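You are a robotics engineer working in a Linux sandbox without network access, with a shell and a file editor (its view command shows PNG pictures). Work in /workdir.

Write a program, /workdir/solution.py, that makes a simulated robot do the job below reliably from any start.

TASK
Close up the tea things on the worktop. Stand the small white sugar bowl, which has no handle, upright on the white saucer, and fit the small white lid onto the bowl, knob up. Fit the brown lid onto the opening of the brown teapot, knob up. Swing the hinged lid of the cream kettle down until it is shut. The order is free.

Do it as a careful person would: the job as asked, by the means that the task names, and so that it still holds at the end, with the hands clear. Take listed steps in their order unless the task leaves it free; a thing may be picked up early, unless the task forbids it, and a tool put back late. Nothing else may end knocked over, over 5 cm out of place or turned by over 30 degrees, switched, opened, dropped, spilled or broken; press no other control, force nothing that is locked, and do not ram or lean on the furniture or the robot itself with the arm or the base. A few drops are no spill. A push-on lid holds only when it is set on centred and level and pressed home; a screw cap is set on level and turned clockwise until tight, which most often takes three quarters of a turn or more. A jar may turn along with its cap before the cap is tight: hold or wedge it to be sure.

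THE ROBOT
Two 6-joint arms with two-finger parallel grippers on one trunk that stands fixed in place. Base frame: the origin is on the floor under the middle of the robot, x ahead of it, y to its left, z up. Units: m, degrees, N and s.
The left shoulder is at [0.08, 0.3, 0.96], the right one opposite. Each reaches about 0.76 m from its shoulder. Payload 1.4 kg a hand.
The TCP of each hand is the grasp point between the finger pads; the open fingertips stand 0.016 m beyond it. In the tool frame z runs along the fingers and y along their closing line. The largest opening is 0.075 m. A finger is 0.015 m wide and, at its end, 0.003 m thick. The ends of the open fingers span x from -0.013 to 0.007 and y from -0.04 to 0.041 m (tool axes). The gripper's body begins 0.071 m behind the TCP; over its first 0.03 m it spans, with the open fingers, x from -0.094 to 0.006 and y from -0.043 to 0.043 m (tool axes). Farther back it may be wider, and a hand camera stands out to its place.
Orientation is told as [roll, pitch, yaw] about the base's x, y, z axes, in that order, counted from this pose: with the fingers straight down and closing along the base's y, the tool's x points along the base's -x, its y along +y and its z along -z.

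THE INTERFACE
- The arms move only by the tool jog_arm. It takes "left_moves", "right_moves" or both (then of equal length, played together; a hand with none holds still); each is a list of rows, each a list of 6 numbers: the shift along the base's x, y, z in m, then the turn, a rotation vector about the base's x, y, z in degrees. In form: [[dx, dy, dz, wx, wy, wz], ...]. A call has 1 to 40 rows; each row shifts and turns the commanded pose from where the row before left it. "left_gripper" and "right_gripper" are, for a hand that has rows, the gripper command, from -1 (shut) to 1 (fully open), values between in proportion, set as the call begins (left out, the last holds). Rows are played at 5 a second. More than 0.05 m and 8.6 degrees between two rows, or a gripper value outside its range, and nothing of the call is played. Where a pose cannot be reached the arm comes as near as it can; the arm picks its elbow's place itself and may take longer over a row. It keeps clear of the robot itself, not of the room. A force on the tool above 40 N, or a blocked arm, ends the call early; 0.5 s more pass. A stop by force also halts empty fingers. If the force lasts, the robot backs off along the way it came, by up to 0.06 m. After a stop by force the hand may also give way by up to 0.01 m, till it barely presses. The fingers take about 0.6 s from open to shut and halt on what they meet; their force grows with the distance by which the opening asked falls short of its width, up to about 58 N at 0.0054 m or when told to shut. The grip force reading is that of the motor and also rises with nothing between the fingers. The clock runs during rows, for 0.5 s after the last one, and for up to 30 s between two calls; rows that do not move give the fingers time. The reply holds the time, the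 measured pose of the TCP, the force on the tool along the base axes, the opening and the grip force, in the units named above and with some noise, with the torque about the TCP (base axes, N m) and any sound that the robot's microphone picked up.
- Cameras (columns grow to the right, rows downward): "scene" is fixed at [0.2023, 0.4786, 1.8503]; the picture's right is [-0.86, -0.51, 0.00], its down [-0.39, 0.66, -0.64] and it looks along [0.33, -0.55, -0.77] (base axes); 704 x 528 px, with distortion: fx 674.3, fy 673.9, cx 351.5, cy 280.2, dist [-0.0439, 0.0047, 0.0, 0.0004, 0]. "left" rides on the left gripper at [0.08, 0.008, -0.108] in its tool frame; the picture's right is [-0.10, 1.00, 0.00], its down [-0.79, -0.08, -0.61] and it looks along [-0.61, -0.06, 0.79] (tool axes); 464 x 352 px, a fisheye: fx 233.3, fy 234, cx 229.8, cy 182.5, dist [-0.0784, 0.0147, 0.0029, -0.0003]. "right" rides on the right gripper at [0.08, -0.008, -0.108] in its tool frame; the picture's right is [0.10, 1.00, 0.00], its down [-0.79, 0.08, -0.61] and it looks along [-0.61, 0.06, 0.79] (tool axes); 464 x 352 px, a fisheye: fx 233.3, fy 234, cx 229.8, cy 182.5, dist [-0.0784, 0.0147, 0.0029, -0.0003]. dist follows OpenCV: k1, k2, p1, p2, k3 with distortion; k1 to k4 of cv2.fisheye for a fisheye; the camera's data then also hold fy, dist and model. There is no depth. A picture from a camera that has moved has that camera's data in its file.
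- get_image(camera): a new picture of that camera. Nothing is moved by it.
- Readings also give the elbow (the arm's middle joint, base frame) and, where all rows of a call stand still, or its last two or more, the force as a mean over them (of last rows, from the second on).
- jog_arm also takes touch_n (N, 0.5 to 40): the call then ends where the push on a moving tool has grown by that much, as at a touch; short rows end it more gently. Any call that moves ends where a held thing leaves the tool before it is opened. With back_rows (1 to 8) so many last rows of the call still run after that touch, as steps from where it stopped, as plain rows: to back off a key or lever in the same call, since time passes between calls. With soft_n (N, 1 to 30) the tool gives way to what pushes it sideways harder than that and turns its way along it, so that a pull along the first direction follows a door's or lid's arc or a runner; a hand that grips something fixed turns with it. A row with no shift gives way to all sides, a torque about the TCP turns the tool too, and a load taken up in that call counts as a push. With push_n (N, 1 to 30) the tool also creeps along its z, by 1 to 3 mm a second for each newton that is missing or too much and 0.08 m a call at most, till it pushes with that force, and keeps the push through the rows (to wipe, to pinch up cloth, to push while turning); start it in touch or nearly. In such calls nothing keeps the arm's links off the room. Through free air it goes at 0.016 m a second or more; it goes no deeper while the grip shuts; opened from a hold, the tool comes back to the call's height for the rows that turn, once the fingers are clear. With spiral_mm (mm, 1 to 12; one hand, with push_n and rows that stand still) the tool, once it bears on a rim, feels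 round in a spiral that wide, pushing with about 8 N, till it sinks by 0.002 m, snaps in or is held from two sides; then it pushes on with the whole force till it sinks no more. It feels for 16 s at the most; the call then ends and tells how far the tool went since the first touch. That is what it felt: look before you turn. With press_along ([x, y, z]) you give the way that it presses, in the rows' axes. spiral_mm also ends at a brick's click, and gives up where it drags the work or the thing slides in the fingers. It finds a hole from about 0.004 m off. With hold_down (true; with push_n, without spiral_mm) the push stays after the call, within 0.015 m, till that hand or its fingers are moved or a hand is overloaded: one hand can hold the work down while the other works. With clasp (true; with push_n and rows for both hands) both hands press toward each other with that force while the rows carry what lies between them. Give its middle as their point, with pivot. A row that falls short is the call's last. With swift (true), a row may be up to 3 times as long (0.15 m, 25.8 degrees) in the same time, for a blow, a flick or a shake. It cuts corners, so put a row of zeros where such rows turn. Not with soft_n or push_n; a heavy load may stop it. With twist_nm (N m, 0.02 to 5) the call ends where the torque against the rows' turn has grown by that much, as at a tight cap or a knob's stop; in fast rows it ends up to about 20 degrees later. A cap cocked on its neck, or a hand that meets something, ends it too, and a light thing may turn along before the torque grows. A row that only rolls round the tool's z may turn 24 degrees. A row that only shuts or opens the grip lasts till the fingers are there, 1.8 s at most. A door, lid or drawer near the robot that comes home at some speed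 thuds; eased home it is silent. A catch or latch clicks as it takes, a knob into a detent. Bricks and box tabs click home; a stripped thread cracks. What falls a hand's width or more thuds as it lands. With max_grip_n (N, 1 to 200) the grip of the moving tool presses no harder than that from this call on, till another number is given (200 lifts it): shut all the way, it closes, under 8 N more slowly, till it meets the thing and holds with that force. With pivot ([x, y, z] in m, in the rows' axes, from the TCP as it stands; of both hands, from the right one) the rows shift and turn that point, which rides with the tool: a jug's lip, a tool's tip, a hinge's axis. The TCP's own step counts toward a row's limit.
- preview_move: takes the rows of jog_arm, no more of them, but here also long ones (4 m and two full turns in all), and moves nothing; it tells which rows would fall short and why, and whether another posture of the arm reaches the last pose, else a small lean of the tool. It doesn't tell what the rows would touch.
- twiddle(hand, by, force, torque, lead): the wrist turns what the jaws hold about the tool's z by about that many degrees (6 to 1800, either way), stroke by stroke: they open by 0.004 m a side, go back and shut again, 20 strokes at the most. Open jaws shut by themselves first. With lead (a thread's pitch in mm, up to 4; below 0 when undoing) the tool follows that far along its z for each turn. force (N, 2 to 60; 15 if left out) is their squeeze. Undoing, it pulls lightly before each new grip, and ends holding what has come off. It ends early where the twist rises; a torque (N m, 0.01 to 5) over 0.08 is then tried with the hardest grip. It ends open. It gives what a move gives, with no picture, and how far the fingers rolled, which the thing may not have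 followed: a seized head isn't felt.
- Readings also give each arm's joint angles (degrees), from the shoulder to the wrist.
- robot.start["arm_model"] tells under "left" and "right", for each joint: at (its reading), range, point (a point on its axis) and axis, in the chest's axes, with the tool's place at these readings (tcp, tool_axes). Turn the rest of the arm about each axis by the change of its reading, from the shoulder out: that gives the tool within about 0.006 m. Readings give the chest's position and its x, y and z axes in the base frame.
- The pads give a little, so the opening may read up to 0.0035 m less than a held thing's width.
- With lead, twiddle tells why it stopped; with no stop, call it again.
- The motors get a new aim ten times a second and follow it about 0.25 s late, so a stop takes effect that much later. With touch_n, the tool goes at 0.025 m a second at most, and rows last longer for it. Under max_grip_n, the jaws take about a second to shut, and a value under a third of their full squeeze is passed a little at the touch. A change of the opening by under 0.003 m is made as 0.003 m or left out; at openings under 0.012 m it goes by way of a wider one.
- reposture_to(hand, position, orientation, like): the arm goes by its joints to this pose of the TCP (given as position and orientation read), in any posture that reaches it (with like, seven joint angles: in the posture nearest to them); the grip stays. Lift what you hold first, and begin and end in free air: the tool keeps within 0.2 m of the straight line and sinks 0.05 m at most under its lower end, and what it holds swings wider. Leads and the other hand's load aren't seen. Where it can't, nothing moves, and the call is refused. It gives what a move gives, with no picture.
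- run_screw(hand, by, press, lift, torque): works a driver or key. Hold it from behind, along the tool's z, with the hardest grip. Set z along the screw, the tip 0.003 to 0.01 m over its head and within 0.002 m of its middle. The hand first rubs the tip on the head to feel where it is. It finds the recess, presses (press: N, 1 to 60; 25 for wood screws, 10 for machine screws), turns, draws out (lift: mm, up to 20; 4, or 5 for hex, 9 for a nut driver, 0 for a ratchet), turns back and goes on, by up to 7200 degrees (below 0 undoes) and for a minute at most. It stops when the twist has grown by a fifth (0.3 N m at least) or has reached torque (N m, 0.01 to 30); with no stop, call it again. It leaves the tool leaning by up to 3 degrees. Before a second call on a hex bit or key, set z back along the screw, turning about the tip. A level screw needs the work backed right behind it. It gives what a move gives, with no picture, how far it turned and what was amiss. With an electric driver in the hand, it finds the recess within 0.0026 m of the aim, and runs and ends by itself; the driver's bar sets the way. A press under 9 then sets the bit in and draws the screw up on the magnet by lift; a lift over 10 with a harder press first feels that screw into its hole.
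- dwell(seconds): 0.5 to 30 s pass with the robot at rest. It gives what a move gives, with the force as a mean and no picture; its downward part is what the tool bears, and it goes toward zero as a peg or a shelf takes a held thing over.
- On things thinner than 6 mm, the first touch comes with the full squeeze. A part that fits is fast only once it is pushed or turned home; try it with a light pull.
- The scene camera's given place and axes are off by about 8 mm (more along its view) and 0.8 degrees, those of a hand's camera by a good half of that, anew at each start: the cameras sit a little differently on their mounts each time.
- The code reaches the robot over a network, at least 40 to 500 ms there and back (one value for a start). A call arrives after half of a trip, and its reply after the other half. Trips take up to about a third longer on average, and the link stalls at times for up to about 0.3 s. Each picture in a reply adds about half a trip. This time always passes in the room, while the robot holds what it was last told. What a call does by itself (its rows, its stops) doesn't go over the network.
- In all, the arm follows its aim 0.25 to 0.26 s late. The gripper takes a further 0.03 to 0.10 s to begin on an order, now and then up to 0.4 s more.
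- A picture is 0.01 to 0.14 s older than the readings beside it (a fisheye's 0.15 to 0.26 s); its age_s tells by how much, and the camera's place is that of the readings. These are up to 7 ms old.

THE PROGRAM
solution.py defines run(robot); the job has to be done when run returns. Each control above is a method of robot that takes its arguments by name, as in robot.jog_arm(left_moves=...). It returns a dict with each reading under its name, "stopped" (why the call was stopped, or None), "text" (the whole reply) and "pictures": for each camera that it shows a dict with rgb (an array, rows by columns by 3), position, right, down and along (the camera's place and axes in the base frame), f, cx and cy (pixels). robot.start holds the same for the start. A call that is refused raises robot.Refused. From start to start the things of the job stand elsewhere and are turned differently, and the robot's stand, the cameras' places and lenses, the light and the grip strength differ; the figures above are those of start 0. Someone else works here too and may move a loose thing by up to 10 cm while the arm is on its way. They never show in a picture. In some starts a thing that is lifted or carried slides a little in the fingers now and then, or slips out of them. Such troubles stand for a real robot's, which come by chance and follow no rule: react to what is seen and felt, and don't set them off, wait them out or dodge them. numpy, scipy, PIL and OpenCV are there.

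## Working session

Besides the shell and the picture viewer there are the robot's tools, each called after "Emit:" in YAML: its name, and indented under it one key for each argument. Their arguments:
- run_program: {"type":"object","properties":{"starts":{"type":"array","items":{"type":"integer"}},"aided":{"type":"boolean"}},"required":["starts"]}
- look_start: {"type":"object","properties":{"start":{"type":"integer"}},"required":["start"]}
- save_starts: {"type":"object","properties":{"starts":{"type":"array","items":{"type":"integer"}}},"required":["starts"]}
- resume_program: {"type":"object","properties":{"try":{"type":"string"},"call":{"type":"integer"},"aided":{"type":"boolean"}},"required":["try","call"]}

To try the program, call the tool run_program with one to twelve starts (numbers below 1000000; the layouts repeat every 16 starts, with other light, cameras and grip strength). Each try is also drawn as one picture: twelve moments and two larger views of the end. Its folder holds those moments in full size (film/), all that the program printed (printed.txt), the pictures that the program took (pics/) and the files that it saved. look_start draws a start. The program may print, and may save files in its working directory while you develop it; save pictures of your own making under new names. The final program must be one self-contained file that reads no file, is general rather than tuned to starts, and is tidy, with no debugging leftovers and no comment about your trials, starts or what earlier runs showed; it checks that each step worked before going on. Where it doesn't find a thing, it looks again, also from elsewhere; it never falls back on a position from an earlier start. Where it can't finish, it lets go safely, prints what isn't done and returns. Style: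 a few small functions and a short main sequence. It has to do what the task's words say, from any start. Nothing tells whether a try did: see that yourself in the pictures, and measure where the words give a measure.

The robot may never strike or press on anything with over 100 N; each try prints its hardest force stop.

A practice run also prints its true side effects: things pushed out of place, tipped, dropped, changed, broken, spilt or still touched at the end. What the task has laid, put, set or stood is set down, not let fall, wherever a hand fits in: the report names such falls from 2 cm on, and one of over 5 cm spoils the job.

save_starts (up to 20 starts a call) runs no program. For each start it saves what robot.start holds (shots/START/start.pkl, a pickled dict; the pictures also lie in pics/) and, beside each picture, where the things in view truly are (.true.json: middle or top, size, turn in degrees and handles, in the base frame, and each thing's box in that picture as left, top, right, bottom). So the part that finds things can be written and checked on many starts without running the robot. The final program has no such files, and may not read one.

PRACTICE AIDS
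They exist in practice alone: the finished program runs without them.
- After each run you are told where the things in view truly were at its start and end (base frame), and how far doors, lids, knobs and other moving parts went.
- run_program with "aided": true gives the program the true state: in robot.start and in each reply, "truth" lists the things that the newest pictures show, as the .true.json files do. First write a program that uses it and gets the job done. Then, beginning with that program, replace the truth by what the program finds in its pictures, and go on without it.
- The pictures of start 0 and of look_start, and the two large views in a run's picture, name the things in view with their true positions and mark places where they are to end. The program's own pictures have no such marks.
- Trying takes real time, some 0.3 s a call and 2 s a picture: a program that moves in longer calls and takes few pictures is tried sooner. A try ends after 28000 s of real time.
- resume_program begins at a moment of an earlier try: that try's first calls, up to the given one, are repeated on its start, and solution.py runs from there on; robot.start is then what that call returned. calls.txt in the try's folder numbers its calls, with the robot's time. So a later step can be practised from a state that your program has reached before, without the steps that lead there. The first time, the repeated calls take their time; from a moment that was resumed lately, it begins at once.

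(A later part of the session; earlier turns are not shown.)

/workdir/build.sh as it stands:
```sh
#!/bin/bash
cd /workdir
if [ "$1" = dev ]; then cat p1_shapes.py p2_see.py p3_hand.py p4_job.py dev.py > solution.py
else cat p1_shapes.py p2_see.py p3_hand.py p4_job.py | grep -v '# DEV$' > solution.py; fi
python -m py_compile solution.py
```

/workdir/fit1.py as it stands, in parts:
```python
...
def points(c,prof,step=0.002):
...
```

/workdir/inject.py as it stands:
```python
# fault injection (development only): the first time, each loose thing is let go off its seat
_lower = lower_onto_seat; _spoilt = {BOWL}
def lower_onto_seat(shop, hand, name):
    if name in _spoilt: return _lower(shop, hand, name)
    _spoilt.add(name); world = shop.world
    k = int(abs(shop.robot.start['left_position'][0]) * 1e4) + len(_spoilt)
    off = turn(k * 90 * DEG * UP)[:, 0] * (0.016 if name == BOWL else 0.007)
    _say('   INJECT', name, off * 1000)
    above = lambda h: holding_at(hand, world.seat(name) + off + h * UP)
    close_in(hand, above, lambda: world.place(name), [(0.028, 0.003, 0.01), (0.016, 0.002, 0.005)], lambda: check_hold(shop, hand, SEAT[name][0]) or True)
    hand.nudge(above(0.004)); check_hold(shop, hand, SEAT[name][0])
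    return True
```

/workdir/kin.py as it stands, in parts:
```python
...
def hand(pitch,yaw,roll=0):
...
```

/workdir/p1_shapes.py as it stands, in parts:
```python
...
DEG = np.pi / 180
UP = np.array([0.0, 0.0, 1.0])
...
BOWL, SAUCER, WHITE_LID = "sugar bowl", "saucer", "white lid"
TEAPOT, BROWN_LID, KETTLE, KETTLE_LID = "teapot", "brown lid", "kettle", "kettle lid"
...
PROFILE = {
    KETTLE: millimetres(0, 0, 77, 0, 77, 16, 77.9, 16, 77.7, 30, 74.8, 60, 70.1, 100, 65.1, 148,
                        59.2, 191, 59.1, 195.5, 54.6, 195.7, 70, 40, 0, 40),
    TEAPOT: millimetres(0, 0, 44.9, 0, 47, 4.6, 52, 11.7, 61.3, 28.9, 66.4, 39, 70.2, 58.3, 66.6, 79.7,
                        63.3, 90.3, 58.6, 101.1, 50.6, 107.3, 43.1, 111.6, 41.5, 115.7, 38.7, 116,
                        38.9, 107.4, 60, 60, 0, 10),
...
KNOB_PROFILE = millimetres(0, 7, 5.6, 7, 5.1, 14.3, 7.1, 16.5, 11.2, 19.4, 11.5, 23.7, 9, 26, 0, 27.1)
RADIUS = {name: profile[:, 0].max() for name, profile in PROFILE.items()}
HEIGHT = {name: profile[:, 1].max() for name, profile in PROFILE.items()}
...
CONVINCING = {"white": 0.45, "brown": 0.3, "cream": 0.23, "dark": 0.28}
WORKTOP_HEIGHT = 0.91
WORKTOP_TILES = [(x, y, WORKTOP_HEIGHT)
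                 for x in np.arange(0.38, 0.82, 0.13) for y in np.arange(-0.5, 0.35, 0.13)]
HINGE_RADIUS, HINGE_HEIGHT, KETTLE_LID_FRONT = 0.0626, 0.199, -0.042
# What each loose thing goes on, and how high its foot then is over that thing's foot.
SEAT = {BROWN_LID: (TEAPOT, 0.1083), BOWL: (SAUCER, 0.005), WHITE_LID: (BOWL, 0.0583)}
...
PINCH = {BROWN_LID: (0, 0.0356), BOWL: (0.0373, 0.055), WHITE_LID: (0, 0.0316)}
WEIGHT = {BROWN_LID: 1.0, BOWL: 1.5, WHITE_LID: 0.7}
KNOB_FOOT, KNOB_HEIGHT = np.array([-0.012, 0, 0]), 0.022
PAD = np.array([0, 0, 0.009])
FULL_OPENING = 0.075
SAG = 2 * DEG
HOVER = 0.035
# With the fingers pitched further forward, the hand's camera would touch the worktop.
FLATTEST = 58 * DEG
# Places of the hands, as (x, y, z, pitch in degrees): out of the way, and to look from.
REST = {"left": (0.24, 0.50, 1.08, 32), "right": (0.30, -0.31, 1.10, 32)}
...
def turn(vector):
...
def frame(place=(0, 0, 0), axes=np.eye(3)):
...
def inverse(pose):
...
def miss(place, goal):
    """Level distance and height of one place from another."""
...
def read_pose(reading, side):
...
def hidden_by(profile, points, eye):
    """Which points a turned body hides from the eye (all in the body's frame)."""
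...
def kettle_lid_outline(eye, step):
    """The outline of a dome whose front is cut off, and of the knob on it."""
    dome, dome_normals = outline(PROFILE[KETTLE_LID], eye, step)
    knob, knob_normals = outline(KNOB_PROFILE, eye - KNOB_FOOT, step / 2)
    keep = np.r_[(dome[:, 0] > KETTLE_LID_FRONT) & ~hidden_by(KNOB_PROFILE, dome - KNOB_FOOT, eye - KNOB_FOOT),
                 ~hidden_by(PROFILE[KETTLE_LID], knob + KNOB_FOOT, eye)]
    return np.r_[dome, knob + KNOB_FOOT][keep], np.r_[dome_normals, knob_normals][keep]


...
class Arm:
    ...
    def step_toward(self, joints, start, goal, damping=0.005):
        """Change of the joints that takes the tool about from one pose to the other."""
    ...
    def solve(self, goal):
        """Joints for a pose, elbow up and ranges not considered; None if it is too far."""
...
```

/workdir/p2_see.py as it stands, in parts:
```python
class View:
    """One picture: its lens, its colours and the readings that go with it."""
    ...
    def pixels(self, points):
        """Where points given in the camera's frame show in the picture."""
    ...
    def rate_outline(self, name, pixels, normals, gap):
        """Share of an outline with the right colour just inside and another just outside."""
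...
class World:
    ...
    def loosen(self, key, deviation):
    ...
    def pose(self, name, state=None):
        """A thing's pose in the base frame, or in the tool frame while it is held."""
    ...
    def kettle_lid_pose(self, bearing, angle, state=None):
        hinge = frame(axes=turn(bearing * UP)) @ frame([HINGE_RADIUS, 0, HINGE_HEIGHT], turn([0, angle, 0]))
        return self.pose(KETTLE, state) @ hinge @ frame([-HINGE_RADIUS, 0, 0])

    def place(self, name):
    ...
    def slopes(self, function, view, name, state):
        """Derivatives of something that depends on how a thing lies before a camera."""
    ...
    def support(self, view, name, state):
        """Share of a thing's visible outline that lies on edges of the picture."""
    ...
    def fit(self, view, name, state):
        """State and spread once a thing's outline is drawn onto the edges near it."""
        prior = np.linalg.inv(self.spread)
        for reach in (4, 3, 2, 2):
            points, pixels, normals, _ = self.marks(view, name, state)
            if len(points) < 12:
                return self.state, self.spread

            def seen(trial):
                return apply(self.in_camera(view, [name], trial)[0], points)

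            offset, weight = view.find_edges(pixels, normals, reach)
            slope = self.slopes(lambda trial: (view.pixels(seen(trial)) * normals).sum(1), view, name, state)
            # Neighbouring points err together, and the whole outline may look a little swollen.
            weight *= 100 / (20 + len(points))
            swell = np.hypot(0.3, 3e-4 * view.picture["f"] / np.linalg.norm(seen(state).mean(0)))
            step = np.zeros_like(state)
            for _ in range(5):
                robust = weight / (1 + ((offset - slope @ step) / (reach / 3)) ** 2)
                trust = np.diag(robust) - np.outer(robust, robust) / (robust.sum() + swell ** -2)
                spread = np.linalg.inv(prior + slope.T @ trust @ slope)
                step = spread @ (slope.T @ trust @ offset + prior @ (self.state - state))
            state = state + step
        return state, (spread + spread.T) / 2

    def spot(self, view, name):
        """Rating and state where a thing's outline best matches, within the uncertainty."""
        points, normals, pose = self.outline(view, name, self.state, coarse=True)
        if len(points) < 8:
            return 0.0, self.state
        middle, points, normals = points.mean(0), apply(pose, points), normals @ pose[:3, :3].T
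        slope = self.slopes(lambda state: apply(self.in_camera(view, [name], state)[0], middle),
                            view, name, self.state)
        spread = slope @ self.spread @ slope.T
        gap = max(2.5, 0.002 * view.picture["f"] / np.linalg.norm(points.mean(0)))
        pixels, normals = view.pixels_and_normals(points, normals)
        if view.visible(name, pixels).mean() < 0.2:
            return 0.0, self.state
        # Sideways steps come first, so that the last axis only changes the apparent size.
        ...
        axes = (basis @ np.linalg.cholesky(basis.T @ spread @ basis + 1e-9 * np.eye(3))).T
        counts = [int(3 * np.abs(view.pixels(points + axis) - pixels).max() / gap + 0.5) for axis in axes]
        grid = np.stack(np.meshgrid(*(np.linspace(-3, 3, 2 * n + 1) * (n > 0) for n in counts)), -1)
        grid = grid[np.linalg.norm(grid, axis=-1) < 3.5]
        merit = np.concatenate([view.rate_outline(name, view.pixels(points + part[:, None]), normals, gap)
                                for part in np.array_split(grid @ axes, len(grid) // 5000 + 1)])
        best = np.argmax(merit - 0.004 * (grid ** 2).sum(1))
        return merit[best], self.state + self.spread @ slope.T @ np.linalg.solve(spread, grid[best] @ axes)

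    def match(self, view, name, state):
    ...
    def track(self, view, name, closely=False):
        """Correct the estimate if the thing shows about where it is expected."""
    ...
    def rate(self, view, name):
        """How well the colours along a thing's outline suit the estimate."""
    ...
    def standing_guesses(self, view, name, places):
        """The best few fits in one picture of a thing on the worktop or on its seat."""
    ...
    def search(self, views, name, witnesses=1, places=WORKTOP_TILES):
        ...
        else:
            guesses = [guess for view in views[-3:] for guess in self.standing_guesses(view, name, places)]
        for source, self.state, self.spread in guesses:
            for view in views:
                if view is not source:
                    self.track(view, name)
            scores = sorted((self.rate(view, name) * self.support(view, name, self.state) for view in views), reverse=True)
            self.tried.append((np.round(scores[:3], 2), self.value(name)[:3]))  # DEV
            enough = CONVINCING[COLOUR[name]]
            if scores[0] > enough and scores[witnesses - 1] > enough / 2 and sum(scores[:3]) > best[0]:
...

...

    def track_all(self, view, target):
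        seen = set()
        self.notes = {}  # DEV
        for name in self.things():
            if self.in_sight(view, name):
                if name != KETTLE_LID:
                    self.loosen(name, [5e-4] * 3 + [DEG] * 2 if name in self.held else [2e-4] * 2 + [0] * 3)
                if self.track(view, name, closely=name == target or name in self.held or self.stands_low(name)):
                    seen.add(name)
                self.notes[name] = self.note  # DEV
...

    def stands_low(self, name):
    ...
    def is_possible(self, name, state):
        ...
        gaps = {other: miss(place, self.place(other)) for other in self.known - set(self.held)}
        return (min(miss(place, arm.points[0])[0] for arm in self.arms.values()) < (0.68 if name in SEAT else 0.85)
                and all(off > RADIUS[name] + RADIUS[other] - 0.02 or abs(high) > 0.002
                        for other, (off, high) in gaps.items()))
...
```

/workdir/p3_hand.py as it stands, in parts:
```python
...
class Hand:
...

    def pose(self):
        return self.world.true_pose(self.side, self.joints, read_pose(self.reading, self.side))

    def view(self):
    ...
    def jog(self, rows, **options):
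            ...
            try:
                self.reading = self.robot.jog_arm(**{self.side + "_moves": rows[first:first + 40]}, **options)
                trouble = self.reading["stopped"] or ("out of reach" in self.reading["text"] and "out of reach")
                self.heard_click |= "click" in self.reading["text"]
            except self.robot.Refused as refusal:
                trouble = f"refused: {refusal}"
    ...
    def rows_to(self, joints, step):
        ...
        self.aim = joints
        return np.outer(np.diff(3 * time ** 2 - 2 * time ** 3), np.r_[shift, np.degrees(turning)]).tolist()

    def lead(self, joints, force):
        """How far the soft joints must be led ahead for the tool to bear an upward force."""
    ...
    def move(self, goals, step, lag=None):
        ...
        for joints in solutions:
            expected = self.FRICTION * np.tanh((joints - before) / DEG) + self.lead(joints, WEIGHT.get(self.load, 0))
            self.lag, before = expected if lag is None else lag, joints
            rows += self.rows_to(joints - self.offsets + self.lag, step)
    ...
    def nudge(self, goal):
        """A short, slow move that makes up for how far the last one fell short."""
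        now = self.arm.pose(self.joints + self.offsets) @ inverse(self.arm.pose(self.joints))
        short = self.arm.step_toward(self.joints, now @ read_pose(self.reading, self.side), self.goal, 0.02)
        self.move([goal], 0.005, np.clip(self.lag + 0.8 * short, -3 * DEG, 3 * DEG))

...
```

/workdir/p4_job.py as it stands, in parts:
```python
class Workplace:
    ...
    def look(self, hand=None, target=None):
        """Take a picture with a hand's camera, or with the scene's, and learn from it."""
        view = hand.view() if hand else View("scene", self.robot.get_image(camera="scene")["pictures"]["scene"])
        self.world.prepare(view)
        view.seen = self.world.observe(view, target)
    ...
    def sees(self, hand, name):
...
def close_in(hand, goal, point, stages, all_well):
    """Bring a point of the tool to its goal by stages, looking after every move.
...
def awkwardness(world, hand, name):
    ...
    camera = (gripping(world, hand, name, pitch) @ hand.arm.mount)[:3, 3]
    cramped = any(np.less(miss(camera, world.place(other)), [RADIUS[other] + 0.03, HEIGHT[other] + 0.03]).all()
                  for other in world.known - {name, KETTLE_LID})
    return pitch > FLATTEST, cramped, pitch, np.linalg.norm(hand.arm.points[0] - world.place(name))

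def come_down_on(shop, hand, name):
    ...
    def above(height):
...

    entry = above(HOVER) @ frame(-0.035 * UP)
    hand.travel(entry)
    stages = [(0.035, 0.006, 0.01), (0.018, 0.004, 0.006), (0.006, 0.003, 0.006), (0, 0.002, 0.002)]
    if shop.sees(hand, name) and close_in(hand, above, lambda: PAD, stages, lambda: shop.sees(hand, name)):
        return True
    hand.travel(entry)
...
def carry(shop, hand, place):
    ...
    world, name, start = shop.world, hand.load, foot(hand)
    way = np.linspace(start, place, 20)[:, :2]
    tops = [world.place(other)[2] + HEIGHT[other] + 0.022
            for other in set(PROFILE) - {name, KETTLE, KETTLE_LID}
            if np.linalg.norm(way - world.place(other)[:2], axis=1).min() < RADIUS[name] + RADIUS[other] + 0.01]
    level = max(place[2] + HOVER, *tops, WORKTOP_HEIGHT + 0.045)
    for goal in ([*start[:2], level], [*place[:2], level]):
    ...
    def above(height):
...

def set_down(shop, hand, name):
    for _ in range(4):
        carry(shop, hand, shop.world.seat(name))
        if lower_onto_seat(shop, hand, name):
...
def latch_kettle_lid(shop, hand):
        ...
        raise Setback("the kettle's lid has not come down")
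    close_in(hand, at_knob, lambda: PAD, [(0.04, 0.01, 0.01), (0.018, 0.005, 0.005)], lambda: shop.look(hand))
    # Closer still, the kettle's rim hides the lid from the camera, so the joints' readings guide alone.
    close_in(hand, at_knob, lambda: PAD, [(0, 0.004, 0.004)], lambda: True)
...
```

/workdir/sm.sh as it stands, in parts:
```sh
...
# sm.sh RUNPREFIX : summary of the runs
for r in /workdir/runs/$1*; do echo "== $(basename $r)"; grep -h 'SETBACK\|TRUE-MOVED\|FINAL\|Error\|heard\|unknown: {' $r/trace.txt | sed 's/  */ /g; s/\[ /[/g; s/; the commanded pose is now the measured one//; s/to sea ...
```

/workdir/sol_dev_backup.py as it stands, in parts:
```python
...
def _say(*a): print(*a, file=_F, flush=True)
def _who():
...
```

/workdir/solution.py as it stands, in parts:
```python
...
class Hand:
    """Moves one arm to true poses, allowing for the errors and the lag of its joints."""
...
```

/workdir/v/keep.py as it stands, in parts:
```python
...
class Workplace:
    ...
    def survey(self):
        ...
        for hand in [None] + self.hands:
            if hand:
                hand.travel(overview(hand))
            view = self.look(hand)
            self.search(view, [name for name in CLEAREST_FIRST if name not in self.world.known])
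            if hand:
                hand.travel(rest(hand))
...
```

```bash
cd /workdir && python - <<'E'
def edit(path, pairs):
    s=open(path).read()
    for a,b in pairs:
        assert s.count(a)==1,(path,a,s.count(a))
        s=s.replace(a,b)
    open(path,'w').write(s)
edit('p1_shapes.py',[
('''    keep = np.r_[(dome[:, 0] > KETTLE_LID_FRONT) & ~hidden_by(KNOB_PROFILE, dome - KNOB_FOOT, eye - KNOB_FOOT),
''','''    behind_knob = hidden_by(KNOB_PROFILE, dome - KNOB_FOOT, eye - KNOB_FOOT)
    keep = np.r_[(dome[:, 0] > KETTLE_LID_FRONT) & ~behind_knob,
'''),
('''WEIGHT = {BROWN_LID: 1.0, BOWL: 1.5, WHITE_LID: 0.7}
KNOB_FOOT, KNOB_HEIGHT = np.array([-0.012, 0, 0]), 0.022
PAD = np.array([0, 0, 0.009])
FULL_OPENING = 0.075
SAG = 2 * DEG
HOVER = 0.035
''','''PAD = np.array([0, 0, 0.009])
# Weights in newtons, and how far a shoulder sags for each metre of reach.
WEIGHT = {BROWN_LID: 1.0, BOWL: 1.5, WHITE_LID: 0.7}
SAG = 2 * DEG
FULL_OPENING = 0.075
HOVER = 0.035
'''),
('''HINGE_RADIUS, HINGE_HEIGHT, KETTLE_LID_FRONT = 0.0626, 0.199, -0.042
''','''# The hinge on the kettle; the cut-off front and the knob on its lid, whose x points to the hinge.
HINGE_RADIUS, HINGE_HEIGHT = 0.0626, 0.199
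KETTLE_LID_FRONT, KNOB_FOOT, KNOB_HEIGHT = -0.042, np.array([-0.012, 0, 0]), 0.022
'''),
('''WORKTOP_HEIGHT = 0.91
WORKTOP_TILES''','''WORKTOP_HEIGHT = 0.91
# The worktop is searched patch by patch, round these points.
WORKTOP_TILES'''),
])
edit('p2_see.py',[
('''        hinge = frame(axes=turn(bearing * UP)) @ frame([HINGE_RADIUS, 0, HINGE_HEIGHT], turn([0, angle, 0]))
        return self.pose(KETTLE, state) @ hinge @ frame([-HINGE_RADIUS, 0, 0])
''','''        kettle = self.pose(KETTLE, state) @ frame(axes=turn(bearing * UP))
        hinge = frame([HINGE_RADIUS, 0, HINGE_HEIGHT], turn([0, angle, 0]))
        return kettle @ hinge @ frame([-HINGE_RADIUS, 0, 0])
'''),
('''            slope = self.slopes(lambda trial: (view.pixels(seen(trial)) * normals).sum(1), view, name, state)
''','''            slope = self.slopes(lambda trial: (view.pixels(seen(trial)) * normals).sum(1),
                                view, name, state)
'''),
('''        counts = [int(3 * np.abs(view.pixels(points + axis) - pixels).max() / gap + 0.5) for axis in axes]
''','''        counts = [int(3 * np.abs(view.pixels(points + axis) - pixels).max() / gap + 0.5)
                  for axis in axes]
'''),
('''        merit = np.concatenate([view.rate_outline(name, view.pixels(points + part[:, None]), normals, gap)
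                                for part in np.array_split(grid @ axes, len(grid) // 5000 + 1)])
        best = np.argmax(merit - 0.004 * (grid ** 2).sum(1))
        return merit[best], self.state + self.spread @ slope.T @ np.linalg.solve(spread, grid[best] @ axes)
''','''        shifts = (grid @ axes)[:, None]
        merit = np.concatenate([view.rate_outline(name, view.pixels(points + part), normals, gap)
                                for part in np.array_split(shifts, len(shifts) // 5000 + 1)])
        best = np.argmax(merit - 0.004 * (grid ** 2).sum(1))
        return merit[best], self.state + self.spread @ slope.T @ np.linalg.solve(spread, shifts[best, 0])
'''),
('''            guesses = [guess for view in views[-3:] for guess in self.standing_guesses(view, name, places)]
''','''            guesses = [guess for view in views[-3:]
                       for guess in self.standing_guesses(view, name, places)]
'''),
('''            scores = sorted((self.rate(view, name) * self.support(view, name, self.state) for view in views), reverse=True)
''','''            scores = sorted((self.rate(view, name) * self.support(view, name, self.state)
                             for view in views), reverse=True)
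'''),
('''    def track_all(self, view, target):
        seen = set()
''','''    def track_all(self, view, target):
        """Track every known thing in one picture; returns those that showed."""
        seen = set()
'''),
('''                if name != KETTLE_LID:
                    self.loosen(name, [5e-4] * 3 + [DEG] * 2 if name in self.held else [2e-4] * 2 + [0] * 3)
                if self.track(view, name, closely=name == target or name in self.held or self.stands_low(name)):
''','''                held = name in self.held
                if name != KETTLE_LID:
                    self.loosen(name, [5e-4] * 3 + [DEG] * 2 if held else [2e-4] * 2 + [0] * 3)
                if self.track(view, name, closely=held or name == target or self.stands_low(name)):
'''),
('''        return (min(miss(place, arm.points[0])[0] for arm in self.arms.values()) < (0.68 if name in SEAT else 0.85)
''','''        distance = min(miss(place, arm.points[0])[0] for arm in self.arms.values())
        return (distance < (0.68 if name in SEAT else 0.85)
'''),
])
edit('p3_hand.py',[
('''                self.reading = self.robot.jog_arm(**{self.side + "_moves": rows[first:first + 40]}, **options)
                trouble = self.reading["stopped"] or ("out of reach" in self.reading["text"] and "out of reach")
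                self.heard_click |= "click" in self.reading["text"]
''','''                reply = self.robot.jog_arm(**{self.side + "_moves": rows[first:first + 40]}, **options)
                trouble = reply["stopped"] or ("out of reach" in reply["text"] and "out of reach")
                self.reading, self.heard_click = reply, self.heard_click or "click" in reply["text"]
'''),
('''        return np.outer(np.diff(3 * time ** 2 - 2 * time ** 3), np.r_[shift, np.degrees(turning)]).tolist()
''','''        shares = np.diff(3 * time ** 2 - 2 * time ** 3)
        return np.outer(shares, np.r_[shift, np.degrees(turning)]).tolist()
'''),
('''            expected = self.FRICTION * np.tanh((joints - before) / DEG) + self.lead(joints, WEIGHT.get(self.load, 0))
''','''            friction = self.FRICTION * np.tanh((joints - before) / DEG)
            expected = friction + self.lead(joints, WEIGHT.get(self.load, 0))
'''),
('''        now = self.arm.pose(self.joints + self.offsets) @ inverse(self.arm.pose(self.joints))
        short = self.arm.step_toward(self.joints, now @ read_pose(self.reading, self.side), self.goal, 0.02)
''','''        error = self.arm.pose(self.joints + self.offsets) @ inverse(self.arm.pose(self.joints))
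        now = error @ read_pose(self.reading, self.side)
        short = self.arm.step_toward(self.joints, now, self.goal, 0.02)
'''),
('''    def pose(self):
        return self.world.true_pose''','''    def pose(self):
        """Where the tool truly is."""
        return self.world.true_pose'''),
])
edit('p4_job.py',[
('''        view = hand.view() if hand else View("scene", self.robot.get_image(camera="scene")["pictures"]["scene"])
''','''        if hand:
            view = hand.view()
        else:
            view = View("scene", self.robot.get_image(camera="scene")["pictures"]["scene"])
'''),
('''    cramped = any(np.less(miss(camera, world.place(other)), [RADIUS[other] + 0.03, HEIGHT[other] + 0.03]).all()
                  for other in world.known - {name, KETTLE_LID})
''','''    cramped = any(np.all(miss(camera, world.place(other)) < np.r_[RADIUS[other], HEIGHT[other]] + 0.03)
                  for other in world.known - {name, KETTLE_LID})
'''),
('''    entry = above(HOVER) @ frame(-0.035 * UP)
''','''    def in_place():
        return shop.sees(hand, name)

    entry = above(HOVER) @ frame(-0.035 * UP)
'''),
('''    if shop.sees(hand, name) and close_in(hand, above, lambda: PAD, stages, lambda: shop.sees(hand, name)):
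''','''    if in_place() and close_in(hand, above, lambda: PAD, stages, in_place):
'''),
('''    way = np.linspace(start, place, 20)[:, :2]
    tops = [world.place(other)[2] + HEIGHT[other] + 0.022
            for other in set(PROFILE) - {name, KETTLE, KETTLE_LID}
            if np.linalg.norm(way - world.place(other)[:2], axis=1).min() < RADIUS[name] + RADIUS[other] + 0.01]
''','''    way = np.linspace(start, place, 20)
    tops = [world.place(other)[2] + HEIGHT[other] + 0.022
            for other in set(PROFILE) - {name, KETTLE, KETTLE_LID}
            if min(miss(point, world.place(other))[0] for point in way) - RADIUS[other] < RADIUS[name] + 0.01]
'''.replace("            if min(miss(point, world.place(other))[0] for point in way) - RADIUS[other] < RADIUS[name] + 0.01]\n",
"            if any(miss(point, world.place(other))[0] < RADIUS[name] + RADIUS[other] + 0.01\n                   for point in way)]\n")),
('''    close_in(hand, at_knob, lambda: PAD, [(0.04, 0.01, 0.01), (0.018, 0.005, 0.005)], lambda: shop.look(hand))
''','''    stages = [(0.04, 0.01, 0.01), (0.018, 0.005, 0.005)]
    close_in(hand, at_knob, lambda: PAD, stages, lambda: shop.look(hand))
'''),
('''def set_down(shop, hand, name):
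''','''def set_down(shop, hand, name):
    """Take the held thing to its seat, and let go only once it sits there."""
'''),
])
E
./build.sh && awk 'length>105{print FILENAME":"FNR": "length}' solution.py; sed -n '/^def latch_kettle_lid/,/^def shut_kettle/p' solution.py; OMP_NUM_THREADS=1 python t38.py 028 | head -5
```

```text
def latch_kettle_lid(shop, hand):
    """Take the lid by its knob, so that the fingers cannot slide off, and press till it clicks."""
    world = shop.world

    def knob():
        return apply(world.pose(KETTLE_LID), KNOB_FOOT + KNOB_HEIGHT * UP)

    def at_knob(distance):
        pose = hand.arm.pointing_at(knob(), pitch) @ frame(-PAD - distance * UP)
        return raised(pose, min(0.02, distance / 3))

    pitch = hand.arm.least_pitch(knob()) - 2 * DEG
    hand.grip(0.05)
    hand.travel(at_knob(0.08))
    if not shop.sees(hand, KETTLE_LID):
        raise Setback("the kettle's lid has not come down")
    stages = [(0.04, 0.01, 0.01), (0.018, 0.005, 0.005)]
    close_in(hand, at_knob, lambda: PAD, stages, lambda: shop.look(hand))
    # Closer still, the kettle's rim hides the lid from the camera, so the joints' readings guide alone.
    close_in(hand, at_knob, lambda: PAD, [(0, 0.004, 0.004)], lambda: True)
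    hand.grip(0)
    joints = hand.joints
    for force in (5, 8, 11, 14, 18, 23, 30):
        if hand.opening > 0.015 and not hand.heard_click:
            hand.press_down(joints, force)
    shop.latched = hand.heard_click
    hand.grip(0.05)
    hand.travel(at_knob(0.03), at_knob(0.08), step=0.01)
    world.assume(KETTLE_LID, [world.value(KETTLE_LID)[0], 0 if shop.latched else 2 * DEG], 2 * DEG)
    if not shop.latched:
        raise Setback("the kettle's lid has not clicked")


def shut_kettle(shop, lid):
028/19   37 brown true [13] 36>81 79>0 [off 7.7 hi 1.9 t 12 m 11.0] [off 7.7 hi 2.3 t 12 m 11.5] 
028/22   28 brown true [13] 44>86 84>0 [off 8.1 hi 1.9 t 12 m 11.0] [off 8.0 hi 1.9 t 12 m 10.9] 
028/37   31 brown true [9] 71>90 87>0 [off 4.9 hi 1.0 t 9 m 7.9] [off 5.1 hi 1.2 t 9 m 8.1] 
028/22   78 brown true [0] 89>0 83>0 [off 2.7 hi 0.2 t 1 m 1.1] [off 3.5 hi 0.1 t 1 m 0.8] 
028/37   52 brown true [0] 82>0 84>0 [off 1.6 hi 0.2 t 2 m 1.4] [off 1.8 hi 0.4 t 1 m 1.4] 
```

```bash
cd /workdir && for r in runs/02[1-9]*; do f=$r/trace.txt; [ -f $f ] || continue; echo "$(basename $r) $(awk '/press_down/{n++; z[n]=$0; if(/blocked/)b=b" B"n; if(/click/){print n, b; exit}}' $f) $(grep -m1 press_down $f | sed 's/.* p \[/[/; s/  */ /g' | cut -c1-60)"; done | column -c 200
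```

```text
bash: column: command not found
```

```bash
cd /workdir && for r in runs/02[1-9]*; do f=$r/trace.txt; [ -f $f ] || continue; echo "$(basename $r) presses $(awk '/press_down/{n++; if(/blocked/)b=b" B"n; if(/click/){print n b; exit}}' $f)"; done | paste - - - -; sed -n '/^    def press_down/,$p' p3_hand.py; grep -h "press_down" runs/02[6-9]*/trace.txt | grep blocked | cut -c1-140
```

```text
021_start0 presses 3	021_start1 presses 4	021_start5 presses 4	022_start2 presses 6 B6
022_start3 presses 4	022_start4 presses 3	022_start6 presses 5	022_start7 presses 3
022_start8 presses 	023_start10 presses 5	023_start11 presses 5	023_start4 presses 3
023_start8 presses 4	023_start9 presses 6 B6	024_start12 presses 5	024_start13 presses 3
024_start14 presses 5	024_start15 presses 4	024_start6 presses 5	024_start9 presses 6 B6
025_start9 presses 	026_start16 presses 4	026_start20 presses 4	026_start21 presses 8 B6 B8
026_start25 presses 3	026_start28 presses 5	026_start31 presses 5	027_start17 presses 5
027_start18 presses 5	027_start19 presses 6 B6	027_start22 presses 5	027_start37 presses 5
027_start47 presses 6 B6	028_start19 presses 6 B6	028_start22 presses 5	028_start37 presses 5
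029_start19 presses 6 B6	029_start23 presses 5	029_start24 presses 6 B6	029_start26 presses 5
    def press_down(self, joints, force):
        """Bear down for a moment from this posture, and come back to it."""
        lead = self.lead(joints, -force)
        shares = np.r_[np.linspace(0, 1, 11), 1, 1, 1, np.linspace(1, 0, 9)]
        if self.jog([row for share in shares for row in self.rows_to(joints + share * lead, 0.043)]):
            self.jog(self.rows_to(joints, 0.01))
#53 t130 l press_down<latch_kettle_lid p [ 716  -64 1105] o [176 -81 156] w22.6 stopped in row 21 (left hand): the arm was blocked; the comm
#55 t135 l press_down<latch_kettle_lid p [ 705  -57 1099] o [162 -84 170] w22.6 stopped in row 17 (left hand): the arm was blocked; the comm
#68 t177 l press_down<latch_kettle_lid p [ 695   36 1136] o [  8 -83 -30] w22.5 stopped in row 16 (left hand): the arm was blocked; the comm
#43 t112 l press_down<latch_kettle_lid p [ 707   43 1100] o [ -9 -79 -12] w21.8 stopped in row 13 (left hand): the arm was blocked; the comm
#51 t132 l press_down<latch_kettle_lid p [ 695   36 1139] o [ 13 -83 -35] w22.3 stopped in row 15 (left hand): the arm was blocked; the comm
#51 t133 l press_down<latch_kettle_lid p [ 692   36 1138] o [ 11 -82 -33] w22.3 stopped in row 16 (left hand): the arm was blocked; the comm
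#51 t147 l press_down<latch_kettle_lid p [ 685   41 1148] o [-18 -82  -6] w22.7 stopped in row 14 (left hand): the arm was blocked; the comm
```

```bash
cd /workdir; cat > inject2.py <<'E'

# development only: only the kettle, and go on pressing harder after the click
_press = Hand.press_down
def _press2(self, joints, force):
    _press(self, joints, force)
    if self.heard_click:
        for f in (23, 30, 37, 45):
            _say('   EXTRA', f); _press(self, joints, f)
Hand.press_down = _press2
_next = next_step
def next_step(shop, tries_left):
    name = _next(shop, tries_left); return name if name == KETTLE_LID else None
_jog = Hand.jog
def _jog2(self, rows, **o):
    r = _jog(self, rows, **o)
    if r and 'press_down' in _who(): _say('      F', self.reading[self.side + '_contact_force'], 'joints', self.joints / DEG)
    return r
Hand.jog = _jog2
E
./build.sh dev && cat inject2.py >> solution.py && python -m py_compile solution.py
```

```text
(no output)
```

Emit:
run_program:
  starts: [21,19,16]
  aided: true

```text
start 21: the program ran to its end; ended at 199 s after 70 calls; force stops 0; side effects: none; picture: runs/030_start21/film.png
truly, at the start (base frame, m): sugar bowl middle [0.55, -0.02, 0.942], turned 90.0 degrees; saucer middle [0.405, -0.185, 0.919], turned 12.0 degrees; sugar bowl lid middle [0.43, -0.03, 0.928], turned 90.0 degrees; teapot lid middle [0.429, -0.471, 0.93], turned 132.0 degrees; teapot middle [0.657, -0.306, 0.969], turned 139.0 degrees; kettle lid middle [0.699, 0.003, 1.166], turned to 81.8 degrees (shut 0.0, open 82.0); sponge middle [0.478, 0.09, 0.926]
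truly, at the end (base frame, m): sugar bowl middle [0.55, -0.02, 0.942], turned 90.0 degrees; saucer middle [0.405, -0.185, 0.919], turned 12.0 degrees; sugar bowl lid middle [0.43, -0.03, 0.928], turned 90.0 degrees; teapot lid middle [0.429, -0.471, 0.93], turned 132.0 degrees; teapot middle [0.657, -0.306, 0.969], turned 139.0 degrees; kettle lid middle [0.701, -0.05, 1.109], turned to -0.0 degrees (shut 0.0, open 82.0); top pantry counter drawer middle [0.575, -0.219, 0.778], slid to 0.0 (shut 0.0, open 0.475)
truly, parts that move: kettle lid turns from 0 (shut) to 82 (open) degrees: 81.8 at the start, 0 to 81.8 on the way, -0 at the end; top pantry counter drawer slides from 0 (shut) to 475 (open) mm: 0 at the start, 0 to 0 on the way, 0 at the end; kettle switch turns from 0 (shut) to 14 (open) degrees: 0 at the start, 0 to 0 on the way, 0 at the end
Not done: brown lid, sugar bowl, white lid
pics 13 cpu 14

start 19: the program ran to its end; ended at 187 s after 74 calls; force stops 0; side effects: none; picture: runs/030_start19/film.png
truly, at the start (base frame, m): sugar bowl middle [0.55, 0.08, 0.942], turned 90.0 degrees; saucer middle [0.401, -0.092, 0.919], turned 114.0 degrees; sugar bowl lid middle [0.371, 0.143, 0.928], turned 105.0 degrees; teapot lid middle [0.386, -0.287, 0.93], turned -63.0 degrees; teapot middle [0.615, -0.253, 0.969], turned 106.0 degrees; kettle lid middle [0.699, 0.103, 1.166], turned to 81.8 degrees (shut 0.0, open 82.0); top pantry counter drawer middle [0.575, -0.119, 0.778], slid to 0.0 (shut 0.0, open 0.475); sponge middle [0.478, 0.19, 0.926]; mug middle [0.85, -0.182, 0.957], turned 90.0 degrees; kettle middle [0.7, 0.081, 1.008], turned 90.0 degrees; second pantry counter drawer middle [0.575, -0.119, 0.634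], slid to 0.0 (shut 0.0, open 0.475)
truly, at the end (base frame, m): sugar bowl middle [0.55, 0.08, 0.942], turned 90.0 degrees; saucer middle [0.401, -0.092, 0.919], turned 114.0 degrees; sugar bowl lid middle [0.371, 0.143, 0.928], turned 105.0 degrees; teapot lid middle [0.386, -0.287, 0.93], turned -63.0 degrees; teapot middle [0.615, -0.253, 0.969], turned 106.0 degrees; kettle lid middle [0.702, 0.05, 1.109], turned to -0.0 degrees (shut 0.0, open 82.0); sponge middle [0.478, 0.19, 0.926]
truly, parts that move: kettle lid turns from 0 (shut) to 82 (open) degrees: 81.8 at the start, -0 to 81.8 on the way, -0 at the end; top pantry counter drawer slides from 0 (shut) to 475 (open) mm: 0 at the start, 0 to 0 on the way, 0 at the end; second pantry counter drawer slides from 0 (shut) to 475 (open) mm: 0 at the start, 0 to 0 on the way, 0 at the end; kettle switch turns from 0 (shut) to 14 (open) degrees: 0 at the start, 0 to 0 on the way, 0 at the end
Not done: brown lid, sugar bowl, white lid
pics 14 cpu 11

start 16: the program ran to its end; ended at 216 s after 71 calls; force stops 0; side effects: none; picture: runs/030_start16/film.png
truly, at the start (base frame, m): sugar bowl middle [0.6, 0.063, 0.942], turned -93.0 degrees; saucer middle [0.439, -0.069, 0.919], turned -172.0 degrees; sugar bowl lid middle [0.467, 0.079, 0.928], turned 0.0 degrees; teapot lid middle [0.441, -0.226, 0.93], turned 0.0 degrees; teapot middle [0.62, -0.154, 0.969], turned 90.0 degrees; kettle lid middle [0.749, 0.103, 1.166], turned to 81.8 degrees (shut 0.0, open 82.0); sponge middle [0.528, 0.19, 0.926]; top pantry counter drawer middle [0.625, -0.119, 0.778], slid to 0.0 (shut 0.0, open 0.475); second pantry counter drawer middle [0.625, -0.119, 0.634], slid to 0.0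 (shut 0.0, open 0.475)
truly, at the end (base frame, m): sugar bowl middle [0.6, 0.063, 0.942], turned -93.0 degrees; saucer middle [0.439, -0.069, 0.919], turned -172.0 degrees; sugar bowl lid middle [0.467, 0.079, 0.928], turned 0.0 degrees; teapot lid middle [0.441, -0.226, 0.93], turned 0.0 degrees; teapot middle [0.62, -0.154, 0.969], turned 90.0 degrees; kettle lid middle [0.757, 0.047, 1.109], turned to -0.0 degrees (shut 0.0, open 82.0)
truly, parts that move: kettle lid turns from 0 (shut) to 82 (open) degrees: 81.8 at the start, 0 to 81.8 on the way, -0 at the end; top pantry counter drawer slides from 0 (shut) to 475 (open) mm: 0 at the start, 0 to 0 on the way, 0 at the end; second pantry counter drawer slides from 0 (shut) to 475 (open) mm: 0 at the start, 0 to 0 on the way, 0 at the end; kettle switch turns from 0 (shut) to 14 (open) degrees: 0 at the start, 0 to 0 on the way, 0 at the end
Not done: brown lid, sugar bowl, white lid
pics 13 cpu 14
```

```bash
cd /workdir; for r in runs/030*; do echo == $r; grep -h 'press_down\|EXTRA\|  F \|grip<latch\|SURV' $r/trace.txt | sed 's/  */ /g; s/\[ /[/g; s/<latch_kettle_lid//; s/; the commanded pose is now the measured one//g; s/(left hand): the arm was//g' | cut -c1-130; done
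```

```text
== runs/030_start16
 SURVEYED done: [] unknown: set()
#33 t99 l grip p [652 41 1124] o [3 -70 -27] w50.4 
#44 t126 l grip p [752 44 1122] o [175 -82 165] w22.5 
#45 t132 l press_down p [752 44 1122] o [174 -82 166] w22.5 
#46 t137 l press_down p [752 44 1123] o [174 -82 166] w22.5 
#47 t143 l press_down p [752 42 1122] o [174 -82 166] w22.5 
#48 t148 l press_down p [752 44 1120] o [162 -82 177] w22.5 heard: click
 EXTRA 23
#49 t154 l press_down p [752 42 1108] o [155 -83 -176] w22.5 stopped in row 21  blocked stopped in row 21  blocked
 F [-3.2, 1.6, 6.9] joints [20.4 58.1 40.3 -15. 89.2 -3.1]
#50 t155 l press_down p [753 43 1120] o [160 -81 179] w22.5 
 EXTRA 30
#51 t159 l press_down p [751 42 1111] o [157 -83 -178] w22.5 stopped in row 16  blocked stopped in row 16  blocked
 F [-27.8, 10.8, -1.2] joints [20.4 57.5 40.3 -14. 89. -2.6]
#52 t160 l press_down p [758 40 1118] o [162 -82 177] w22.5 
 EXTRA 37
#53 t164 l press_down p [753 39 1114] o [164 -82 175] w22.5 stopped in row 14  blocked stopped in row 14  blocked
 F [-18.0, 7.6, 1.3] joints [20.6 58.8 38.5 -15.1 89.1 -2.1]
#54 t166 l press_down p [755 40 1120] o [168 -80 171] w22.2 
 EXTRA 45
#55 t170 l press_down p [753 37 1112] o [168 -80 171] w21.9 stopped in row 17  blocked stopped in row 17  blocked
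 F [-12.1, 3.4, 2.6] joints [20.7 58.3 41.5 -19.2 89.1 -1.9]
#56 t171 l press_down p [753 40 1120] o [167 -81 172] w21.6 
#57 t174 l grip p [752 41 1117] o [170 -82 169] w49.5 
 SURVEYED done: ['kettle lid'] unknown: set()
== runs/030_start19
 SURVEYED done: [] unknown: set()
#31 t78 l grip p [598 36 1147] o [0 -64 -26] w50.1 
#45 t102 l grip p [690 40 1143] o [0 -81 -21] w22.3 
#46 t107 l press_down p [690 40 1143] o [0 -81 -22] w22.3 
#47 t112 l press_down p [690 39 1144] o [0 -81 -22] w22.3 
#48 t117 l press_down p [690 40 1144] o [0 -81 -22] w22.3 
#49 t122 l press_down p [690 40 1144] o [0 -81 -22] w22.3 
#50 t128 l press_down p [690 40 1144] o [0 -81 -22] w22.3 
#51 t131 l press_down p [695 36 1138] o [10 -82 -32] w22.3 stopped in row 15  blocked heard: click stopped in row 15  blocked
 F [-12.4, 4.5, -0.1] joints [23. 47.2 39.7 10.6 91.2 -1.2]
#52 t132 l press_down p [690 39 1140] o [7 -80 -29] w22.3 
 EXTRA 23
#53 t135 l press_down p [697 34 1139] o [6 -80 -29] w22.5 stopped in row 12  blocked stopped in row 12  blocked
 F [-8.3, 1.7, 2.3] joints [23. 52. 28.6 18.9 90.9 -0.9]
#54 t137 l press_down p [691 38 1140] o [6 -80 -28] w22.5 
 EXTRA 30
#55 t141 l press_down p [692 35 1136] o [5 -80 -28] w22.5 stopped in row 17  blocked stopped in row 17  blocked
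 F [-27.3, 10.7, -4.5] joints [23. 49.1 34.2 16.9 90.6 -0.9]
#56 t142 l press_down p [696 36 1139] o [4 -81 -26] w22.5 
 EXTRA 37
#57 t146 l press_down p [699 32 1137] o [3 -81 -26] w22.5 stopped in row 15  blocked stopped in row 15  blocked
 F [-10.4, 6.1, -0.2] joints [22.9 53.4 26.7 19.1 90.4 -0.5]
#58 t148 l press_down p [692 37 1138] o [2 -81 -24] w22.5 
 EXTRA 45
#59 t151 l press_down p [698 33 1137] o [2 -81 -24] w22.5 stopped in row 13  blocked stopped in row 13  blocked
 F [-6.9, 2.9, 1.1] joints [22.8 51.5 30.8 16.4 90.5 -0.2]
#60 t152 l press_down p [692 36 1139] o [1 -81 -24] w22.5 
#61 t154 l grip p [689 37 1135] o [1 -79 -23] w50.6 
 SURVEYED done: ['kettle lid'] unknown: set()
== runs/030_start21
 SURVEYED done: [] unknown: set()
#31 t84 l grip p [610 -58 1130] o [4 -72 -36] w49.6 
#42 t109 l grip p [713 -58 1116] o [176 -82 156] w22.6 
#43 t114 l press_down p [714 -60 1116] o [176 -82 156] w22.6 
#44 t119 l press_down p [714 -62 1116] o [177 -81 155] w22.6 
#45 t125 l press_down p [715 -62 1116] o [178 -81 154] w22.6 
#46 t130 l press_down p [717 -60 1116] o [-180 -81 152] w22.6 
#47 t137 l press_down p [715 -61 1115] o [175 -82 157] w22.6 heard: click
 EXTRA 23
#48 t142 l press_down p [709 -59 1118] o [173 -80 159] w22.6 stopped in row 21  blocked stopped in row 21  blocked
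 F [23.1, -12.0, 3.6] joints [29.3 59. 39.6 -18.7 91.1 -1.5]
#49 t144 l press_down p [706 -57 1113] o [165 -84 167] w22.6 
 EXTRA 30
#50 t148 l press_down p [709 -60 1118] o [171 -80 161] w22.6 stopped in row 17  blocked stopped in row 17  blocked
 F [19.5, -11.9, 3.8] joints [29.4 59.5 38.1 -17.3 91.3 -1.8]
#51 t149 l press_down p [707 -57 1113] o [162 -84 170] w22.6 
 EXTRA 37
#52 t153 l press_down p [705 -58 1106] o [166 -84 166] w22.6 stopped in row 15  blocked stopped in row 15  blocked
 F [-33.8, 20.1, -2.5] joints [29.5 57.6 41.1 -15.1 91.5 -1.8]
#53 t155 l press_down p [721 -65 1064] o [114 -88 -143] w22.6 
 EXTRA 45
#54 t158 l press_down p [717 -64 1115] o [168 -79 164] w22.6 stopped in row 17  blocked stopped in row 17  blocked
 F [15.1, -8.4, 6.0] joints [29.4 64. 31.3 -16.1 91. -2.6]
#55 t160 l press_down p [711 -62 1113] o [165 -81 166] w22.4 
#56 t161 l grip p [710 -63 1111] o [172 -83 159] w49.6 
 SURVEYED done: ['kettle lid'] unknown: set()
```

```bash
cd /workdir && sed -i 's/for force in (5, 8, 11, 14, 18, 23, 30):/for force in (8, 11, 14, 18, 23, 30, 37, 45):/' p4_job.py && grep -n "for force" p4_job.py && sed -i 's/_spoilt = {BOWL}/_spoilt = {BOWL, WHITE_LID}/; s/ + len(_spoilt)$/ + len(_spoilt) - 1/' inject.py && ./build.sh dev && cat inject.py >> solution.py && python -m py_compile solution.py
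```

```text
300:    for force in (8, 11, 14, 18, 23, 30, 37, 45):
```

Emit:
run_program:
  starts: [19]
  aided: true

```text
start 19: the program ran to its end; ended at 574 s after 344 calls; force stops 0; side effects: none; picture: runs/031_start19/film.png
truly, at the start (base frame, m): sugar bowl middle [0.55, 0.08, 0.942], turned 90.0 degrees; saucer middle [0.401, -0.092, 0.919], turned 114.0 degrees; sugar bowl lid middle [0.371, 0.143, 0.928], turned 105.0 degrees; teapot lid middle [0.386, -0.287, 0.93], turned -63.0 degrees; teapot middle [0.615, -0.253, 0.969], turned 106.0 degrees; kettle lid middle [0.699, 0.103, 1.166], turned to 81.8 degrees (shut 0.0, open 82.0); top pantry counter drawer middle [0.575, -0.119, 0.778], slid to 0.0 (shut 0.0, open 0.475); sponge middle [0.478, 0.19, 0.926]; mug middle [0.85, -0.182, 0.957], turned 90.0 degrees; kettle middle [0.7, 0.081, 1.008], turned 90.0 degrees; second pantry counter drawer middle [0.575, -0.119, 0.634], slid to 0.0 (shut 0.0, open 0.475)
truly, at the end (base frame, m): sugar bowl middle [0.401, -0.092, 0.947], turned 74.0 degrees; saucer middle [0.401, -0.092, 0.919], turned 114.0 degrees; sugar bowl lid middle [0.401, -0.092, 0.991], turned 82.0 degrees; teapot lid middle [0.613, -0.25, 1.039], turned -64.0 degrees; teapot middle [0.615, -0.253, 0.969], turned 106.0 degrees; kettle lid middle [0.698, 0.053, 1.109], turned to -0.0 degrees (shut 0.0, open 82.0); sponge middle [0.478, 0.19, 0.926]
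truly, parts that move: kettle lid turns from 0 (shut) to 82 (open) degrees: 81.8 at the start, -0 to 81.8 on the way, -0 at the end; top pantry counter drawer slides from 0 (shut) to 475 (open) mm: 0 at the start, 0 to 0 on the way, 0 at the end; second pantry counter drawer slides from 0 (shut) to 475 (open) mm: 0 at the start, 0 to 0 on the way, 0 at the end; kettle switch turns from 0 (shut) to 14 (open) degrees: 0 at the start, 0 to 0 on the way, 0 at the end
All done.
pics 101 cpu 42
```

```bash
cd /workdir && grep -h 'INJECT\|LEFT\|SETB\|FINAL' runs/031_start19/trace.txt | sed 's/  */ /g; s/\[ /[/g' | cut -c1-120; ./build.sh && cp solution.py final_v1.py.txt && md5sum solution.py && grep -n -i "dev\b\|truth\|open(\|pickle\|start [0-9]\|trial\|debug" solution.py
```

```text
 INJECT brown lid [7. 0. 0.]
 LEFT brown lid to seat [7.7 1.5 1.6] tilt [-8.9 -1.4] TRUE [3 1 2] 10
 LEFT brown lid to seat [1.2 0.2 -0.8] tilt [2.1 0.3] TRUE [-1 0 1] 0
 LEFT sugar bowl to seat [-0.7 1. 0.9] tilt [0.1 -0. ] TRUE [0 0 -1] 0
 LEFT white lid to seat [1.3 -1.7 -0.8] tilt [0.6 -0.6] TRUE [0 0 0] 0
FINAL brown lid to seat [-0.6 -1. 0.4] tilt [1.9 0.1] TRUE [-1 0 1] 0
FINAL sugar bowl to seat [-0.3 0.2 0.5] tilt [0. 0.2] TRUE [0 0 -1] 0
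FINAL white lid to seat [0.5 -0.6 -0.1] tilt [0.6 -0.4] TRUE [0 0 0] 0
5d41241531781b455214ba6f8092815b  solution.py
533:            def seen(trial):
534:                return apply(self.in_camera(view, [name], trial)[0], points)
537:            slope = self.slopes(lambda trial: (view.pixels(seen(trial)) * normals).sum(1),
```

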